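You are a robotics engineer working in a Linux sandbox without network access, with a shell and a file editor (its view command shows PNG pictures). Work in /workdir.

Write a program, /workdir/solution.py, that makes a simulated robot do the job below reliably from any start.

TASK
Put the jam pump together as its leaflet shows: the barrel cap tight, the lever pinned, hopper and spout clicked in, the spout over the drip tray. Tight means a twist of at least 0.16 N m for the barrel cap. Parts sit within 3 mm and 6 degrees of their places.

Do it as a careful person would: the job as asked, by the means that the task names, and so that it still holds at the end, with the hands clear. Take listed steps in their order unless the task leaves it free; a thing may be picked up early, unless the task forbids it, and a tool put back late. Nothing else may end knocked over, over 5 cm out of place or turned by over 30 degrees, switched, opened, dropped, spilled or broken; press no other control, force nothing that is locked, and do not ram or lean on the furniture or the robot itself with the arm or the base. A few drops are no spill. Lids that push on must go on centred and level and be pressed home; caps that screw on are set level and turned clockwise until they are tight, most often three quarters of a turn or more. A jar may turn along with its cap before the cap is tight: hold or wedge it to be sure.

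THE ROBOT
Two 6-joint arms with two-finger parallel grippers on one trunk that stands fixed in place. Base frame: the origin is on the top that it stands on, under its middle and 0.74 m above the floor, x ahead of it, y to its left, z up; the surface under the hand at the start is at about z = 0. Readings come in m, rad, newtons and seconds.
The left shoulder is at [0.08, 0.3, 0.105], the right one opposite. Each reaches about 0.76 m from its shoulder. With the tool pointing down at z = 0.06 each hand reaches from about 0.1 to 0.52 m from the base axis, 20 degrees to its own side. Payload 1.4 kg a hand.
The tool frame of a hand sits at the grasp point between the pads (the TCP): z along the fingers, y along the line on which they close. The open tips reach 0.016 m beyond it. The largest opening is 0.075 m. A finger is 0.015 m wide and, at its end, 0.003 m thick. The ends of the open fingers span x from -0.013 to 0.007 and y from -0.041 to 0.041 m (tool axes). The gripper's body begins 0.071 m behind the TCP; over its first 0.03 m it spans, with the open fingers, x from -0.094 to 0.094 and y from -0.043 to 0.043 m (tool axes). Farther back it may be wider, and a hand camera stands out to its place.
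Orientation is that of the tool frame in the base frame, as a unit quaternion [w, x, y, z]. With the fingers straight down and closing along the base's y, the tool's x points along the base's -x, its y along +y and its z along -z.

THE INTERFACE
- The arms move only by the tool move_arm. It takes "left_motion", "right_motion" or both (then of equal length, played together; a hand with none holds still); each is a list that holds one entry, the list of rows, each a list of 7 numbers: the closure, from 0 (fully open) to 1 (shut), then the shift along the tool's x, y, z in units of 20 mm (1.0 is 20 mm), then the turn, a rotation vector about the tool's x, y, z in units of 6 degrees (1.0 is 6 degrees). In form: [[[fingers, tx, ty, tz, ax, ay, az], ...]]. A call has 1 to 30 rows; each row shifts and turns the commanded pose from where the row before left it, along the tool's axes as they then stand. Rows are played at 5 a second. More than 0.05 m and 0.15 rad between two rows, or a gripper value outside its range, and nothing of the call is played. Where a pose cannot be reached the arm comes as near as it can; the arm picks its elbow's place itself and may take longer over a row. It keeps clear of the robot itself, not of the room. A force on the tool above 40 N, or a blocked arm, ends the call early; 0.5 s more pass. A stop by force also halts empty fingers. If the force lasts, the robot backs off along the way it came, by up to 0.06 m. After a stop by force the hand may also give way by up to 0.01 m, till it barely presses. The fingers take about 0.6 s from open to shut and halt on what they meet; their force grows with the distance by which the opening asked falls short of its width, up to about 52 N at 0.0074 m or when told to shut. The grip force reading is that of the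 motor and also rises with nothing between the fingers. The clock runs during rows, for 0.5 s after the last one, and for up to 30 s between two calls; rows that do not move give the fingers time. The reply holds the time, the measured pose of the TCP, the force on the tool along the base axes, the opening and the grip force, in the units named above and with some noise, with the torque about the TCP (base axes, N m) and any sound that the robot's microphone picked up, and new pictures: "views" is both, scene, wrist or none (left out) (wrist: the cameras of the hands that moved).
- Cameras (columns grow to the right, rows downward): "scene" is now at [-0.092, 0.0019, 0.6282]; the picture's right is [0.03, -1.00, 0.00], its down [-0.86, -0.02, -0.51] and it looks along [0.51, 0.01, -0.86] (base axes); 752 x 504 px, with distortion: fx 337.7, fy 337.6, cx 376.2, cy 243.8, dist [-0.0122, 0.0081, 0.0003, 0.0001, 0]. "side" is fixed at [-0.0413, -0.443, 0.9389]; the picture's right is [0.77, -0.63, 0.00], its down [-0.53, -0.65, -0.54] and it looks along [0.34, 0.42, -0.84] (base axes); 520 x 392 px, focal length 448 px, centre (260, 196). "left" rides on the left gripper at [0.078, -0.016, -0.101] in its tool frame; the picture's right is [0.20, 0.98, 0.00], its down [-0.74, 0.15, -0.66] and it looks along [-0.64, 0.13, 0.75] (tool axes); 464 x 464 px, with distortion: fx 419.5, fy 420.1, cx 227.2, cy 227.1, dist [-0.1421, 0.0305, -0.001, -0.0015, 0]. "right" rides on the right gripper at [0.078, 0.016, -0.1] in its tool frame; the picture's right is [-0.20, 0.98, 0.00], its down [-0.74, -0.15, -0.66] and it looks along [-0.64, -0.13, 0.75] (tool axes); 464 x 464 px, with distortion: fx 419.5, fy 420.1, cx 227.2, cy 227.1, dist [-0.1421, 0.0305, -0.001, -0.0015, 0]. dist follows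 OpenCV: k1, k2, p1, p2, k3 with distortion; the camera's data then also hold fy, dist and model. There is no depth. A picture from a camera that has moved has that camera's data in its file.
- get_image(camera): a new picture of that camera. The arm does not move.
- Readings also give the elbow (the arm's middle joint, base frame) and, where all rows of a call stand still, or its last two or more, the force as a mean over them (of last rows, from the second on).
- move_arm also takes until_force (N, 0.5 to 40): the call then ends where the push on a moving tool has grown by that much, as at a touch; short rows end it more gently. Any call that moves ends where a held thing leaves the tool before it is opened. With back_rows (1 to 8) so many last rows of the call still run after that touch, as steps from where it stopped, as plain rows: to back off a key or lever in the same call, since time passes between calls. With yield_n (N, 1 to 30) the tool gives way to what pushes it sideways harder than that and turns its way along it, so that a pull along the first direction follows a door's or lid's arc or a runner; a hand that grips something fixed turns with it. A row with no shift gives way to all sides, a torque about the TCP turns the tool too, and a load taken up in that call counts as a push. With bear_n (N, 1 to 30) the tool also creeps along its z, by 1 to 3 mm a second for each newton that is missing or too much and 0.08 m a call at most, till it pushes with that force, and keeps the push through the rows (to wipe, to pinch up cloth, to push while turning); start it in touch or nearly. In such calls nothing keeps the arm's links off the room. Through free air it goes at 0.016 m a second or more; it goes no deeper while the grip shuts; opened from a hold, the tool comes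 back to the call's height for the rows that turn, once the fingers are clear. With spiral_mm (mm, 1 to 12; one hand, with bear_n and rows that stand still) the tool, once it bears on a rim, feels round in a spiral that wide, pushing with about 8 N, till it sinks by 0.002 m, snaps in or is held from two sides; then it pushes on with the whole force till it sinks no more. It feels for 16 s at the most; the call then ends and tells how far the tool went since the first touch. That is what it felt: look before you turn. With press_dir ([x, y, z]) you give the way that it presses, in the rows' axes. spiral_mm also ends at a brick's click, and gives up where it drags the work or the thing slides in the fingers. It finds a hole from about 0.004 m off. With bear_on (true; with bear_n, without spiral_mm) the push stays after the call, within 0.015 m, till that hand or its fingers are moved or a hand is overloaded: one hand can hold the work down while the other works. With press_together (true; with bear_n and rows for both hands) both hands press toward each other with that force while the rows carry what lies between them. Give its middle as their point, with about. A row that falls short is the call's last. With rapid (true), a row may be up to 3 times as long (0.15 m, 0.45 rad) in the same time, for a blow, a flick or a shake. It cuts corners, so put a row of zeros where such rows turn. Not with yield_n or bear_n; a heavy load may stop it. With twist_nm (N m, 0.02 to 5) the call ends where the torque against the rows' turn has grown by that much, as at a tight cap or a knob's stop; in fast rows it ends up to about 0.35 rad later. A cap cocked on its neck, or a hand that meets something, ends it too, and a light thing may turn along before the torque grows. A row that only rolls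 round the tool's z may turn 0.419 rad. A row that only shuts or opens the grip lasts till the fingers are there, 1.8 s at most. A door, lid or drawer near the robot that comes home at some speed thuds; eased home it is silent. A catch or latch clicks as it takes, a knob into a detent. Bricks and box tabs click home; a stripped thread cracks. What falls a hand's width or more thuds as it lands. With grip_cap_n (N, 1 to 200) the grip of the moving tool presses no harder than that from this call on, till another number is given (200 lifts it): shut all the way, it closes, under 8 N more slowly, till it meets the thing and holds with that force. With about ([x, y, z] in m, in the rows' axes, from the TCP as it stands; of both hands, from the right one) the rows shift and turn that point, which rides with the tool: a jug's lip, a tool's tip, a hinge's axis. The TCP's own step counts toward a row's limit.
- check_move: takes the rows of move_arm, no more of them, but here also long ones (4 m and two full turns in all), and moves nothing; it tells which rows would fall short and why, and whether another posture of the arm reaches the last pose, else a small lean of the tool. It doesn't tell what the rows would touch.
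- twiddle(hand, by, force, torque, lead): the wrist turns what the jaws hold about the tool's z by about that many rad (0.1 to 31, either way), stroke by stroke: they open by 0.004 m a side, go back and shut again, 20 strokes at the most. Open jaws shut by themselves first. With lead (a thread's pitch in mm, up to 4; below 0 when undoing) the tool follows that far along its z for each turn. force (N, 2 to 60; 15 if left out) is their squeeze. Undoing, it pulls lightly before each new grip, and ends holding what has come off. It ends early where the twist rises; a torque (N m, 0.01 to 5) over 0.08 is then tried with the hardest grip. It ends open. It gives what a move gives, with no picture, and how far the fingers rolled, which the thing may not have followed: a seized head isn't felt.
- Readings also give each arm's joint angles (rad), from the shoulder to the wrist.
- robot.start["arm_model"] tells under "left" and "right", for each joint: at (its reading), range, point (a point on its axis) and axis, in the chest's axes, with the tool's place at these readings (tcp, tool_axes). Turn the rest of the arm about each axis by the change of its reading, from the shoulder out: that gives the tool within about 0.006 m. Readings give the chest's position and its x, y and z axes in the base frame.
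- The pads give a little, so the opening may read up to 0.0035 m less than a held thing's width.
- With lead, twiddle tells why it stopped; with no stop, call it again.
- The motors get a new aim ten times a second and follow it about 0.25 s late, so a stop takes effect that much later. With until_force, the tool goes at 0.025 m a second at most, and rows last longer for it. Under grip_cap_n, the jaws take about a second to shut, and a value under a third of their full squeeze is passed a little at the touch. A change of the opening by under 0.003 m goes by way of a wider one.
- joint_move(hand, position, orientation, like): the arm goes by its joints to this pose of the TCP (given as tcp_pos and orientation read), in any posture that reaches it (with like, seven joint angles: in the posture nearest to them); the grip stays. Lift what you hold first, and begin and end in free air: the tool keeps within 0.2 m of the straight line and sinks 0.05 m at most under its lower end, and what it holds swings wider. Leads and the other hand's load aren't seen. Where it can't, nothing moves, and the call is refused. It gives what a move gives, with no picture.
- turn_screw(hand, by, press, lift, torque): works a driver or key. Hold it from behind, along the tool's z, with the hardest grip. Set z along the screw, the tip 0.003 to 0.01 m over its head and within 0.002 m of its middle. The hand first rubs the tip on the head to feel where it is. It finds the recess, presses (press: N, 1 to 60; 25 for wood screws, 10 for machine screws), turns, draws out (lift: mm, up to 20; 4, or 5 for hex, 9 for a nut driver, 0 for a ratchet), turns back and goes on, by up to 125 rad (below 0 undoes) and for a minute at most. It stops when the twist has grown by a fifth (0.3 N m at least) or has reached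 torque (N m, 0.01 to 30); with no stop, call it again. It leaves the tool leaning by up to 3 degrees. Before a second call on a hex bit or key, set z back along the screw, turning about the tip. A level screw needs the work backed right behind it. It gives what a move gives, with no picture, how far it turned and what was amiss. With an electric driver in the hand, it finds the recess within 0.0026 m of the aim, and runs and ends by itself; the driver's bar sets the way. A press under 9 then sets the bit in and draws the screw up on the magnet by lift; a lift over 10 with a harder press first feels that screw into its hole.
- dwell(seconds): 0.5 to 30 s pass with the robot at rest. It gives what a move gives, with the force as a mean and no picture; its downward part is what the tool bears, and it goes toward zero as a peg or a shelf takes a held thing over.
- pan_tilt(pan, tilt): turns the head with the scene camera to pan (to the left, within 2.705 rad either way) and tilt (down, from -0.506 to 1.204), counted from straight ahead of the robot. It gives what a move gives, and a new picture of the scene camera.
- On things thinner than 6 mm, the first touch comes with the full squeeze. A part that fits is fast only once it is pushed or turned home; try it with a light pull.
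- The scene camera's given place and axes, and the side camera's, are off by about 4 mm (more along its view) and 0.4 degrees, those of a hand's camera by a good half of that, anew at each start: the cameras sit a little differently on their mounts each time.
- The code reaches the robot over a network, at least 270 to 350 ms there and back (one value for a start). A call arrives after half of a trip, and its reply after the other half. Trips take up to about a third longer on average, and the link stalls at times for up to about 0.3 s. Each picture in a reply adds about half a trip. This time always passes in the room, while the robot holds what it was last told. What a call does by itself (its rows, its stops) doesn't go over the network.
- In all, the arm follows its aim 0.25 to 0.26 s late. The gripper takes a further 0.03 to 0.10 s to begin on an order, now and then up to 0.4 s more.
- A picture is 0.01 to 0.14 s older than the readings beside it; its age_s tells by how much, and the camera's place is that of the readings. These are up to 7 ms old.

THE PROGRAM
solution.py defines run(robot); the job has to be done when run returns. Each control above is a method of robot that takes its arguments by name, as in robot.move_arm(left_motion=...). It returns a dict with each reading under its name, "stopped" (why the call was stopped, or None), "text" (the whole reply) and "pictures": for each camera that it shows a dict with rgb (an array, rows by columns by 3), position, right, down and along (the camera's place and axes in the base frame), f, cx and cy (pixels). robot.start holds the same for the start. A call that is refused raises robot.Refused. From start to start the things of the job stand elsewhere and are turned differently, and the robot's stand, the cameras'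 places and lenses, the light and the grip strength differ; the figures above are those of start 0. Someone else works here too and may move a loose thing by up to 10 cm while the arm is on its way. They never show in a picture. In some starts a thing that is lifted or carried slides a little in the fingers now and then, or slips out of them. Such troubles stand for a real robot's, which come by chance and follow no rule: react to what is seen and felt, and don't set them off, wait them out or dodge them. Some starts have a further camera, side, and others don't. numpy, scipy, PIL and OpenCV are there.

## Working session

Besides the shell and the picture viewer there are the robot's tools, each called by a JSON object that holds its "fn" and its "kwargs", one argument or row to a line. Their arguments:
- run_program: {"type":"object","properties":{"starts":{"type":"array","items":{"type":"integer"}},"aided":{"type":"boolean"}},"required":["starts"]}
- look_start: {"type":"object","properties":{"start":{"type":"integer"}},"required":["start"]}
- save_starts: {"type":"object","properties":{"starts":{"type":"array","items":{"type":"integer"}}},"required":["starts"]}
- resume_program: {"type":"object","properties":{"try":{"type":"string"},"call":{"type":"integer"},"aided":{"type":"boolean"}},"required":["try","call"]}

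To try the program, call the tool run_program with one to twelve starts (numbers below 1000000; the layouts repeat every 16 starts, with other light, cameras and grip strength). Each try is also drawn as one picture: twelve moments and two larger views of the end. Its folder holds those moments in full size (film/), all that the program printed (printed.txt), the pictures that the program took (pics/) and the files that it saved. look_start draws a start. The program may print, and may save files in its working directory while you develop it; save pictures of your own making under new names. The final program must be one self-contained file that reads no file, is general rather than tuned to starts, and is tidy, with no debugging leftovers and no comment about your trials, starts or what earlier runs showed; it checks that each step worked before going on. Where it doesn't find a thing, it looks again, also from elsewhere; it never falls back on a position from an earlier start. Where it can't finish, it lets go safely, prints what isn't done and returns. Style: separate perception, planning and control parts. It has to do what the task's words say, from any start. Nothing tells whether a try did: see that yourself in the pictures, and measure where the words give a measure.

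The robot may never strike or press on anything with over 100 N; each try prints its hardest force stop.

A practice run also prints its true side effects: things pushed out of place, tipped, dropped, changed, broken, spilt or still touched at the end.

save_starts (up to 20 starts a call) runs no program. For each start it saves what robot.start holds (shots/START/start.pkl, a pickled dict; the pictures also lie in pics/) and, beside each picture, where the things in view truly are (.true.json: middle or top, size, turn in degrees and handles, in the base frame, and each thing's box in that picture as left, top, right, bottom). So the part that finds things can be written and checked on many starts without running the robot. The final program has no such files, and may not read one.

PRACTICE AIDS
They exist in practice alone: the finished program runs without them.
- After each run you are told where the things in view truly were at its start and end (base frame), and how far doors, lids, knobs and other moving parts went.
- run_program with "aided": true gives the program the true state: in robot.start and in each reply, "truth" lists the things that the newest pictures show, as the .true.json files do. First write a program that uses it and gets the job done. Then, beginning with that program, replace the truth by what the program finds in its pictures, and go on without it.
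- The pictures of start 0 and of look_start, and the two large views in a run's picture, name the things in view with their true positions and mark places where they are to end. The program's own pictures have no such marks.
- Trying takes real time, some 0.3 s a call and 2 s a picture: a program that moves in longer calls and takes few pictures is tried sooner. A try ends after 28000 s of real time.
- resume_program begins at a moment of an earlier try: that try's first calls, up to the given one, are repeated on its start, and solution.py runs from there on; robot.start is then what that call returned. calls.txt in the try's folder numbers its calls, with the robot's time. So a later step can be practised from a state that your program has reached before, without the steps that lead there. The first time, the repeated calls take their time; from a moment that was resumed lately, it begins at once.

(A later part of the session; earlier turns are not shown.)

```bash
cd /workdir; ls; wc -l src/*.py
```

```text
build.sh
dev
lib.py
mk.sh
pics
runs
shots
solution.py
src
src_014
src_019
src_020
src_022
start0
tmp
tools.py
    15 src/00_header.py
   190 src/10_geometry.py
   177 src/20_shapes.py
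   176 src/22_parts.py
    90 src/24_body.py
   199 src/30_edges.py
   154 src/32_belief.py
   168 src/34_tracking.py
   354 src/36_finding.py
   181 src/40_room.py
   170 src/42_steps.py
   334 src/44_planner.py
   264 src/50_arms.py
   621 src/60_job.py
  3093 total
```

```bash
cd /workdir; cat src/00_header.py src/10_geometry.py src/20_shapes.py src/22_parts.py
```

```text
"""Assembles the jam pump as its leaflet shows."""
import contextlib
import copy
import dataclasses
import functools
import itertools
import math
import re

import cv2
import numpy as np
from scipy import ndimage
from scipy.spatial.distance import cdist
from scipy.spatial.transform import Rotation

# ======================================================================================
# Geometry: rigid transforms and the arms' kinematics
# ======================================================================================

MM = 1e-3
DEG = math.pi / 180
EX, EY, EZ = np.eye(3)
HANDS = ("left", "right")
SIDE = {"left": -1.0, "right": 1.0}
OTHER = {"left": "right", "right": "left"}


def unit(v):
    return np.asarray(v, float) / np.linalg.norm(v)


def skew(v):
    return np.array([[0, -v[2], v[1]], [v[2], 0, -v[0]], [-v[1], v[0], 0.0]])


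def rot(vector):
    return cv2.Rodrigues(np.asarray(vector, float))[0]


def rotvec(matrix):
    return Rotation.from_matrix(matrix[:3, :3]).as_rotvec()


def rot_between(a, b):
    """The smallest rotation that takes direction a to direction b."""
    axis = np.cross(a, b)
    return rot(axis / (np.linalg.norm(axis) + 1e-12) * math.atan2(np.linalg.norm(axis), np.dot(a, b)))


def pose(position=(0, 0, 0), rotation=None):
    out = np.eye(4)
    out[:3, 3] = position
    if rotation is not None:
        out[:3, :3] = rotation
    return out


def flat_pose(x, y, yaw, z=0.0):
    return pose((x, y, z), rot(EZ * yaw))


def turn(axis, angle):
    return pose(rotation=rot(np.asarray(axis, float) * angle))


def inv(frame):
    return pose(-frame[:3, :3].T @ frame[:3, 3], frame[:3, :3].T)


def apply(frame, points):
    return np.asarray(points, float) @ frame[:3, :3].T + frame[:3, 3]


def yaw_of(frame):
    return math.atan2(frame[1, 0], frame[0, 0])


def tilt_of(frame):
    return math.acos(np.clip(frame[2, 2], -1, 1))


def exp6(delta):
    return pose(delta[:3], rot(delta[3:]))


def log6(frame):
    return np.r_[frame[:3, 3], rotvec(frame)]


def adjoint(frame):
    """Carries a small motion from the frame's own axes to those that the frame is given in."""
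    out = np.zeros((6, 6))
    out[:3, :3] = out[3:, 3:] = frame[:3, :3]
    out[:3, 3:] = skew(frame[:3, 3]) @ frame[:3, :3]
    return out


def spread(shift, angle):
    """Covariance of a pose from its standard deviations in mm and degrees."""
    return np.diag(np.r_[np.ones(3) * shift * MM, np.ones(3) * angle * DEG] ** 2)


def blend(a, b, share):
    return pose(a[:3, 3] + share * (b[:3, 3] - a[:3, 3]), a[:3, :3] @ rot(share * rotvec(inv(a) @ b)))


def gap(a, b):
    """Distance and angle between two poses."""
    return np.linalg.norm(a[:3, 3] - b[:3, 3]), np.linalg.norm(rotvec(inv(a) @ b))


def shifted(frame, offset):
    return pose(frame[:3, 3] + offset, frame[:3, :3])


UPPER_ARM, FOREARM, FOREARM_BEND, WRIST_LINK = 0.264, math.hypot(0.06, 0.245), math.atan2(0.06, 0.245), 0.074
WRIST_TO_TCP = np.array([0.044, 0.0, 0.1663])
JOINT_LOW = np.array([-2.583, -1.536, 0.035, -1.536, -1.536, -2.059])
JOINT_HIGH = np.array([3.019, 2.059, 3.054, 1.536, 1.536, 2.059])


def arm_root(hand):
    return np.array([0.06, -0.3 * SIDE[hand], 0.0])


def _axis_rotations(axis, angles):
    i, j = (axis + 1) % 3, (axis + 2) % 3
    out = np.zeros(np.shape(angles) + (3, 3))
    out[..., axis, axis] = 1
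    out[..., i, i] = out[..., j, j] = np.cos(angles)
    out[..., j, i] = np.sin(angles)
    out[..., i, j] = -out[..., j, i]
    return out


def link_frames(hand, q):
    """Frames (..., 7, 4, 4) at the six joints and at the TCP, for joint angles (..., 6)."""
    q, s = np.asarray(q, float), SIDE[hand]
    chain = ((arm_root(hand), 2, s * q[..., 0]), ((0.02, 0, 0.105), 1, q[..., 1]), ((0, 0, UPPER_ARM), 1, q[..., 2]),
             ((-0.06, 0, 0.245), 1, q[..., 3]), ((0, 0, WRIST_LINK), 0, s * q[..., 4]), ((0, 0, 0), 2, s * q[..., 5]),
             (WRIST_TO_TCP, 2, 0 * q[..., 5]))
    out = np.zeros(q.shape[:-1] + (7, 4, 4))
    out[..., 3, 3] = 1
    rotation, position = np.eye(3), np.zeros(3)
    for k, (offset, axis, angle) in enumerate(chain):
        position = position + rotation @ np.asarray(offset, float)
        rotation = rotation @ _axis_rotations(axis, angle)
        out[..., k, :3, :3], out[..., k, :3, 3] = rotation, position
    return out


def forward(hand, q):
    return link_frames(hand, q)[..., 6, :, :]


def inverse(hand, tool):
    """Joint angles (..., 6) for tool poses (..., 4, 4); NaN where the arm is too short."""
    s, rotation = SIDE[hand], tool[..., :3, :3]
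    wrist = tool[..., :3, 3] - rotation @ WRIST_TO_TCP - arm_root(hand)
    swing = np.arctan2(wrist[..., 1], wrist[..., 0])
    m = _axis_rotations(2, -swing) @ rotation
    pitch = (np.arctan2(m[..., 0, 2], m[..., 2, 2]) + 0.5) % (2 * math.pi) - 0.5
    out = np.hypot(wrist[..., 0], wrist[..., 1]) - 0.02 - WRIST_LINK * np.sin(pitch)
    up = wrist[..., 2] - 0.105 - WRIST_LINK * np.cos(pitch)
    cosine = (out ** 2 + up ** 2 - UPPER_ARM ** 2 - FOREARM ** 2) / (2 * UPPER_ARM * FOREARM)
    bend = np.where(np.abs(cosine) <= 1, np.arccos(np.clip(cosine, -1, 1)), np.nan)
    lean = np.arctan2(out, up) - np.arctan2(FOREARM * np.sin(bend), UPPER_ARM + FOREARM * np.cos(bend))
    elbow = bend + FOREARM_BEND
    return np.stack([s * swing, lean, elbow, pitch - lean - elbow, s * np.arcsin(np.clip(-m[..., 1, 2], -1, 1)),
                     s * np.arctan2(m[..., 1, 0], m[..., 1, 1])], -1)


def joint_margin(q):
    """How far the joints are from their ends, in rad; a nearly straight elbow counts as an end."""
    room = np.minimum(q - JOINT_LOW, JOINT_HIGH - q)
    room[..., 2] = np.minimum(room[..., 2], 0.5 * (q[..., 2] - FOREARM_BEND - 0.15))
    return np.nan_to_num(room.min(-1), nan=-1.0)


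STIFFNESS = np.array([80.0, 80.0, 80.0, 10.0, 10.0, 10.0])
LINK_MASSES = ((1, (0, 0, 0.13), 1.5), (2, (-0.05, 0, 0.13), 1.0), (3, (-0.03, 0, 0.04), 0.45),
               (4, (0, 0, 0.01), 0.37), (5, (0, 0, 0.07), 0.7))


def joint_axes(hand, frames):
    s = SIDE[hand]
    return np.stack([sign * frames[..., k, :3, axis]
                     for k, (axis, sign) in enumerate(((2, s), (1, 1), (1, 1), (1, 1), (0, s), (2, s)))], -2)


def arm_jacobian(hand, frames, point):
    """Velocity of a point that rides with the tool, and the tool's rate of turn, for each joint."""
    axes = joint_axes(hand, frames)
    return np.r_[np.cross(axes, point - frames[:6, :3, 3]).T, axes.T]


def gravity_torques(hand, frames):
    axes, torques = joint_axes(hand, frames), np.zeros(frames.shape[:-3] + (6,))
    for link, centre, mass in LINK_MASSES:
        where = frames[..., link, :3, :3] @ np.array(centre) + frames[..., link, :3, 3]
        lever, axis = where[..., None, :] - frames[..., :link + 1, :3, 3], axes[..., :link + 1, :]
        torques[..., :link + 1] += 9.81 * mass * (axis[..., 1] * lever[..., 0] - axis[..., 0] * lever[..., 1])
    return torques


# ======================================================================================
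# Shapes: edges that a camera can see and solids that hide them (written in mm)
# ======================================================================================

class Shape:
    """A rigid thing as sampled edges, round outlines, and the boxes and cylinders that fill it.

    The first `opaque` solids (all, if that is None) block the view. Each solid is also kept as a convex patch with
    the colour that is set when it is added; later patches cover earlier ones.
    """

    def __init__(self, spacing=2.0, colour=None):
        self.spacing = spacing
        self.points, self.tangents = np.zeros((0, 3)), np.zeros((0, 3))
        self.limbs, self.spheres, self.solids, self.patches = [], [], [], []
        self.opaque, self.colour = None, colour

    def _edge(self, points, tangents):
        self.points = np.r_[self.points, np.asarray(points) * MM]
        self.tangents = np.r_[self.tangents, tangents]

    def _count(self, length):
        return max(2, int(length / self.spacing + 0.37))

    def line(self, a, b, trim=0.0):
        a, b = np.array(a, float), np.array(b, float)
        along = unit(b - a)
        a, b = a + trim * along, b - trim * along
        n = self._count(np.linalg.norm(b - a))
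        self._edge(a + np.outer((np.arange(n) + 0.5) / n, b - a), np.tile(along, (n, 1)))

    def rectangle(self, x0, x1, y0, y1, z, trim=0.0):
        corners = [(x0, y0, z), (x1, y0, z), (x1, y1, z), (x0, y1, z)]
        for k in range(4):
            self.line(corners[k - 1], corners[k], trim)

    def circle(self, centre, radius, axis=EZ, arc=(0.0, 2 * math.pi)):
        n = max(4, self._count(radius * (arc[1] - arc[0])))
        angle = arc[0] + (np.arange(n) + 0.5) / n * (arc[1] - arc[0])
        frame = rot_between(EZ, axis)
        outward = np.c_[np.cos(angle), np.sin(angle), 0 * angle] @ frame.T
        self._edge(np.asarray(centre) + radius * outward, np.cross(axis, outward))

    def limb(self, a, b, radius_a, radius_b=None):
        """The outline of a cylinder or cone from a to b."""
        a, b = np.array(a, float), np.array(b, float)
        radius_b = radius_a if radius_b is None else radius_b
        self.limbs.append((a * MM, b * MM, radius_a * MM, radius_b * MM, self._count(np.linalg.norm(b - a))))

    def sphere(self, centre, radius):
        centre = np.array(centre, float)
        self.spheres.append((centre * MM, radius * MM))
        self.cylinder(centre - 0.7 * radius * EZ, centre + 0.7 * radius * EZ, 0.7 * radius)

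    def solid(self, is_round, frame, half):
        angle = np.arange(16) * math.pi / 8
        rim = np.c_[np.cos(angle), np.sin(angle)] if is_round else [(1, 1), (1, -1), (-1, 1), (-1, -1)]
        self.solids.append((is_round, frame, half))
        self.patches.append((self.colour, apply(frame, np.array([(*xy, z) for xy in rim for z in (-1, 1)]) * half)))

    def box(self, x0, x1, y0, y1, z0, z1):
        low, high = np.array([x0, y0, z0]) * MM, np.array([x1, y1, z1]) * MM
        self.solid(False, pose((low + high) / 2), (high - low) / 2)

    def cylinder(self, a, b, radius):
        a, b = np.array(a, float) * MM, np.array(b, float) * MM
        half = np.array([radius * MM, radius * MM, np.linalg.norm(b - a) / 2])
        self.solid(True, pose((a + b) / 2, rot_between(EZ, unit(b - a))), half)

    def rod(self, a, b, radius):
        self.cylinder(a, b, radius)
        self.limb(a, b, radius)

    def slab(self, x0, x1, y0, y1, z0, z1, radius):
        """A box with rounded edges; its outline depends on where it is seen from."""
        r = radius
        self.box(x0 + r, x1 - r, y0 + r, y1 - r, z0, z1)
        self.box(x0, x1, y0 + r, y1 - r, z0 + r, z1 - r)
        self.box(x0 + r, x1 - r, y0, y1, z0 + r, z1 - r)
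        corners = [(x0 + r, y0 + r), (x1 - r, y0 + r), (x1 - r, y1 - r), (x0 + r, y1 - r)]
        for k in range(4):
            self.limb((*corners[k - 1], z1 - r), (*corners[k], z1 - r), r)
            self.limb((*corners[k], z0 + r), (*corners[k], z1 - r), r)

    def rounded_rectangle(self, a, b, radius, z):
        for k, (x, y) in enumerate(((1, 1), (-1, 1), (-1, -1), (1, -1))):
            self.circle((x * (a - radius), y * (b - radius), z), radius, arc=(k * math.pi / 2, (k + 1) * math.pi / 2))
        for sign in (-1, 1):
            self.line((sign * a, radius - b, z), (sign * a, b - radius, z))
            self.line((radius - a, sign * b, z), (a - radius, sign * b, z))

    def drum(self, x, y, radius, z0, z1, rims=()):
        """An upright cylinder with its outline, and circles given as (radius, height)."""
        self.cylinder((x, y, z0), (x, y, z1), radius)
        self.limb((x, y, z0), (x, y, z1), radius)
        for r, z in rims:
            self.circle((x, y, z), r)

    def _limbs(self):
        """One row for each sample of an outline: start, end, both radii and the share of the way."""
        rows = [np.r_[a, b, ra, rb, (k + 0.5) / n] for a, b, ra, rb, n in self.limbs for k in range(n)]
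        return np.array(rows).reshape(-1, 9)

    def _solids(self):
        is_round, frames, halves = (np.array(column) for column in zip(*self.solids))
        return is_round, frames[:, :3, :3], frames[:, None, :3, 3], halves[:, None]

    def cloud(self):
        """Points on the surface, about a centimetre apart."""
        points = np.concatenate([self.edges_from(eye)[0] for eye in (EX, EY, EX + EY, EX - EY)])
        return points[np.unique(np.rint(points / 0.009), axis=0, return_index=True)[1]]

    def bounds(self):
        _, axes, middles, halves = self._solids
        reach = halves @ np.abs(axes).transpose(0, 2, 1)
        return (middles - reach).min((0, 1)), (middles + reach).max((0, 1))

    def distance(self, points):
        """How far each point is from the nearest solid; negative inside."""
        is_round, axes, middles, halves = self._solids
        local = np.abs((points - middles) @ axes)
        local[is_round, :, 0] = np.hypot(local[is_round, :, 0], local[is_round, :, 1])
        local[is_round, :, 1] = 0
        beyond = local - halves
        inside = np.minimum(np.maximum(np.maximum(beyond[..., 0], beyond[..., 1]), beyond[..., 2]), 0)
        outside = np.maximum(beyond, 0)
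        return (np.sqrt(np.einsum("kni,kni->kn", outside, outside)) + inside).min(0)

    def edges_from(self, eye):
        """Edge points and their tangents, with the outlines as they are seen from eye."""
        points, tangents = [self.points], [self.tangents]
        a, b, ra, rb, share = np.split(self._limbs, (3, 6, 7, 8), axis=1)
        length = np.linalg.norm(b - a, axis=1, keepdims=True)
        axis = (b - a) / length
        along = ((eye - a) * axis).sum(1, keepdims=True)
        across = eye - a - axis * along
        reach = np.linalg.norm(across, axis=1, keepdims=True) + 1e-9
        cosine = (ra + (rb - ra) / length * along) / reach
        seen = np.abs(cosine[:, 0]) < 1
        aside = np.sqrt(np.maximum(1 - cosine ** 2, 0)) * np.cross(axis, across)
        for sign in (-1, 1):
            outward = (cosine * across + sign * aside) / reach
            start, run = a + ra * outward, b - a + (rb - ra) * outward
            points.append((start + share * run)[seen])
            tangents.append((run / np.linalg.norm(run, axis=1, keepdims=True))[seen])
        for centre, radius in self.spheres:
            sight = unit(eye - centre)
            angle = np.arange(32) * math.pi / 16
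            outward = np.c_[np.cos(angle), np.sin(angle), 0 * angle] @ rot_between(EZ, sight).T
            lean = radius / np.linalg.norm(eye - centre)
            points.append(centre + radius * (math.sqrt(1 - lean ** 2) * outward + lean * sight))
            tangents.append(np.cross(sight, outward))
        return np.concatenate(points), np.concatenate(tangents)

    def hides(self, points, eye, grow):
        """Which points have one of the solids, grown by that much, between them and the eye."""
        if not self.solids:
            return np.zeros(len(points), bool)
        is_round, axes, middles, halves = (column[:self.opaque] for column in self._solids)
        start, ray = (points - middles) @ axes, (eye - points) @ axes + 1e-10
        halves = np.maximum(halves + grow, 0.1 * MM)
        first, second = (-halves - start) / ray, (halves - start) / ray
        near, far = np.minimum(first, second), np.maximum(first, second)
        enter = np.maximum(np.maximum(near[..., 0], near[..., 1]), np.maximum(near[..., 2], 0))
        leave = np.minimum(np.minimum(far[..., 0], far[..., 1]), np.minimum(far[..., 2], 1))
        (x, y), (dx, dy) = start[is_round].transpose(2, 0, 1)[:2], ray[is_round].transpose(2, 0, 1)[:2]
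        a, b = dx * dx + dy * dy, dx * x + dy * y
        root = np.sqrt(np.maximum(b * b - a * (x * x + y * y - halves[is_round, :, 0] ** 2), 0))
        enter[is_round] = np.maximum(enter[is_round], (-b - root) / a)
        leave[is_round] = np.minimum(leave[is_round], (-b + root) / a)
        return ((enter < leave) & (leave < 1)).any(0)


# ======================================================================================
# The pump's parts. Each frame lies on the table under its part; the base's x points to its back.
# ======================================================================================

NECK, BARREL, SOCKET, HINGE, TRAY_BAY = (54.3, 52.3), (5.3, -52.1), (-9.9, 14.2), (80.7, -52.1), (-63.3, 13.1)
DECK_HEIGHT, HINGE_HEIGHT = 59.7, 149.0


def base_shape():
    s = Shape(2.5, "red")
    s.slab(-98, 98, -98, 98, 0.7, 10.7, 4)
    s.colour = None
    s.slab(-24.7, 91.3, -87.9, 87.9, 10.7, DECK_HEIGHT, 1.5)
    s.rectangle(-94.1, -32.5, -38.8, 65, 16.7, trim=1)
    s.rectangle(-92.1, -34.5, -36.8, 63, 16.7, trim=1)
    s.spacing, deck = 2.0, DECK_HEIGHT
    s.drum(*NECK, 27, deck, 76.8, rims=[(27, 76.8), (27, deck)])
    s.drum(*NECK, 22.9, 76.8, 92.3, rims=[(22.9, 92.3), (17.6, 91.6)])
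    s.drum(*BARREL, 19.2, deck, 110, rims=[(18, 111.9), (15.2, 111.9), (19.2, deck)])
    s.drum(*SOCKET, 13, deck, 74.6, rims=[(12.8, 74.6), (8.7, 74.6), (13, deck)])
    front, back, right, left, floor, top = 68.9, 96.0, -65.8, -38.3, 140.0, 165.1
    s.box(front, back, right, left, deck, floor)
    s.line((front, right, floor), (front, left, floor))
    s.line((front, right, deck), (front, left, deck))
    for y, inward in ((right, 1), (left, -1)):
        s.box(front, back, *sorted((y, y + 7.2 * inward)), floor, top)
        s.line((front, y, deck), (front, y, top))
        s.line((back, y, deck), (back, y, top))
        s.line((front, y + 7.2 * inward, floor), (front, y + 7.2 * inward, top - 3))
        s.line((front, y, top), (back, y, top))
        s.line((front, y + 4.8 * inward, top), (back, y + 4.8 * inward, top))
        s.line((front, y, deck), (back - 5, y, deck))
        s.circle((HINGE[0], y, HINGE_HEIGHT), 4.3, EY)
    return s


def tray_shape():
    s = Shape(2.0, "grey")
    s.rounded_rectangle(26.2, 48.2, 6.7, 17)
    s.rounded_rectangle(25.0, 47.0, 5.5, 17)
    s.rounded_rectangle(25.4, 47.5, 6.7, 0)
    s.box(-25.2, 25.2, -47.2, 47.2, 0, 16.5)
    return s


def ball_shape():
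    s = Shape(colour="red")
    s.sphere((0, 0, 8), 7.8)
    return s


def cage_shape():
    s = Shape(1.2, "blue")
    s.drum(0, 0, 17.4, 0, 6.5, rims=[(17.4, 6.5), (17.4, 1.5)])
    s.drum(0, 0, 5.9, 6.5, 29, rims=[(5.4, 30)])
    return s


def piston_shape():
    s = Shape(1.2, "grey")
    s.drum(0, 0, 12.9, 1, 14.7, rims=[(12.9, 14.7), (12.8, 1.1), (13, 6.1), (13, 8.4)])
    s.colour = None
    s.drum(0, 0, 4.95, 14.7, 79, rims=[(3.9, 80)])
    return s


def cap_shape():
    s = Shape(1.5, "gold")
    s.drum(0, 0, 24.7, 0, 14, rims=[(24.7, 0), (21.9, 0)])
    s.drum(0, 0, 23.9, 14, 18, rims=[(23.9, 18)])
    s.spacing = 1.0
    s.circle((0, 0, 18), 5.3)
    return s


def lever_shape():
    """Its origin is under the hole; the handle points along -x."""
    s = Shape(2.0, "grey")
    s.box(-101.4, 9.8, -5.85, 5.85, 0, 17.7)
    s.rectangle(-101.4, 9.8, -5.85, 5.85, 17.7, trim=0.5)
    for y in (-5.85, 5.85):
        s.line((-101.4, y, 0.2), (9.8, y, 0.2))
        s.line((9.8, y, 0), (9.8, y, 17.7))
        s.circle((0, y, 9), 4.5, EY)
    s.colour = "black"
    s.rod((-150, 0, 9), (-102, 0, 9), 8.8)
    s.circle((-152.5, 0, 9), 7.4, EX)
    s.circle((-101.4, 0, 9), 8.8, EX)
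    return s


def pin_shape():
    """Its origin is under the head's inner face; the shaft points along y."""
    s = Shape(1.2, "grey")
    corners = [(10.9 * math.cos(k * math.pi / 3), 9.5 + 10.9 * math.sin(k * math.pi / 3)) for k in range(6)]
    for k, (x, z) in enumerate(corners):
        s.line((x, -22, z), (x, 0, z), trim=1.5)
        for y in (-21.8, 0):
            s.line((x, y, z), (corners[k - 1][0], y, corners[k - 1][1]), trim=1)
    s.rod((0, 0, 9.5), (0, 29.5, 9.5), 3.9)
    s.limb((0, 29.5, 9.5), (0, 33.1, 9.5), 3.9, 2.3)
    s.circle((0, 33.1, 9.5), 2.3, EY)
    s.colour = "red"
    s.cylinder((0, -22, 9.5), (0, 0, 9.5), 9.8)
    return s


def spout_shape():
    """Its origin is under the stem; the tube points along -x."""
    s = Shape(1.5, "grey")
    s.drum(0, 0, 11.1, 13.5, 38.8, rims=[(9.65, 39.6), (11.1, 13.5)])
    s.drum(0, 0, 7.05, 0, 13.5, rims=[(7.05, 1.5)])
    root, bend, tip = (-11, 0, 30.5), (-35, 0, 31.2), (-59.7, 0, 35)
    s.rod(root, bend, 3.7)
    s.limb(bend, tip, 3.55, 2.75)
    s.cylinder(bend, tip, 2.75)
    s.circle(tip, 2.75, unit(np.subtract(tip, bend)))
    return s


def hopper_shape():
    s = Shape(2.0, "blue")
    s.drum(0, 0, 26.8, 0, 19.5, rims=[(26.8, 0), (26.8, 19.5), (23.1, 19.5)])
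    s.opaque, s.colour = 1, None
    s.limb((0, 0, 19.5), (0, 0, 64), 27.6, 46.1)
    s.drum(0, 0, 46.1, 64, 104, rims=[(47.1, 104), (42.9, 104)])
    s.cylinder((0, 0, 19.5), (0, 0, 42), 35)
    s.cylinder((0, 0, 42), (0, 0, 64), 44)
    return s


def lid_shape():
    s = Shape(2.0, "blue")
    s.drum(0, 0, 47.6, 7.5, 10.4, rims=[(47.6, 7.7), (47.6, 10.4)])
    s.cylinder((0, 0, 0), (0, 0, 7.5), 41)
    s.spacing = 1.2
    s.drum(0, 0, 6.8, 14, 23.7)
    s.drum(0, 0, 10.7, 23.7, 32.5, rims=[(10.7, 23.7), (10.5, 33)])
    return s


def add_board(s, right, left):
    """A board that leans back on its easel, with its lower edge along y."""
    s.solid(False, pose(np.array([75, (right + left) / 2, 132.5]) * MM, rot(EY * math.atan2(146, 263))),
            np.array([3, (left - right) / 2, 151]) * MM)
    s.box(146, 193, right, left, 0, 255)
    s.box(75, 146, right, left, 0, 130)


def leaflet_shape():
    """Its origin is under the middle of the board's lower edge."""
    s = Shape(6.0)
    corners = [(0, -210, 2), (0, 210, 2), (146, 210, 265), (146, -210, 265)]
    for k in range(4):
        s.line(corners[k - 1], corners[k], trim=3)
    add_board(s, -210, 210)
    return s


SHAPES = {"base": base_shape(), "tray": tray_shape(), "ball": ball_shape(), "cage": cage_shape(),
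          "piston": piston_shape(), "cap": cap_shape(), "lever": lever_shape(), "pin": pin_shape(),
          "spout": spout_shape(), "hopper": hopper_shape(), "lid": lid_shape(), "leaflet": leaflet_shape()}


def lying(name, about_x=0.0, about_y=0.0):
    """The pose of a part that has been tipped by such angles, in degrees, and lies on the table round the origin."""
    frame = turn(EY, about_y * DEG) @ turn(EX, about_x * DEG)
    points = apply(frame, np.concatenate([corners for _, corners in SHAPES[name].patches]))
    return shifted(frame, -np.r_[(points.min(0) + points.max(0))[:2] / 2, points[:, 2].min()])


TOPPLED = {"cage": [(0, 116)], "piston": [(0, 97)], "cap": [(0, 180), (0, 90)], "lever": [(90, 0)],
           "pin": [(90, 0)], "spout": [(90, -7.7), (-90, -7.7), (75, -7), (-75, -7), (180, 0)],
           "hopper": [(0, 71), (0, 180)]}
TOPPLED = {name: [lying(name, *angles) for angles in TOPPLED.get(name, ())] for name in SHAPES}
ROUND_AXIS = {"ball": EZ, "cage": EZ, "piston": EZ, "cap": EZ, "hopper": EZ, "lid": EZ}
```

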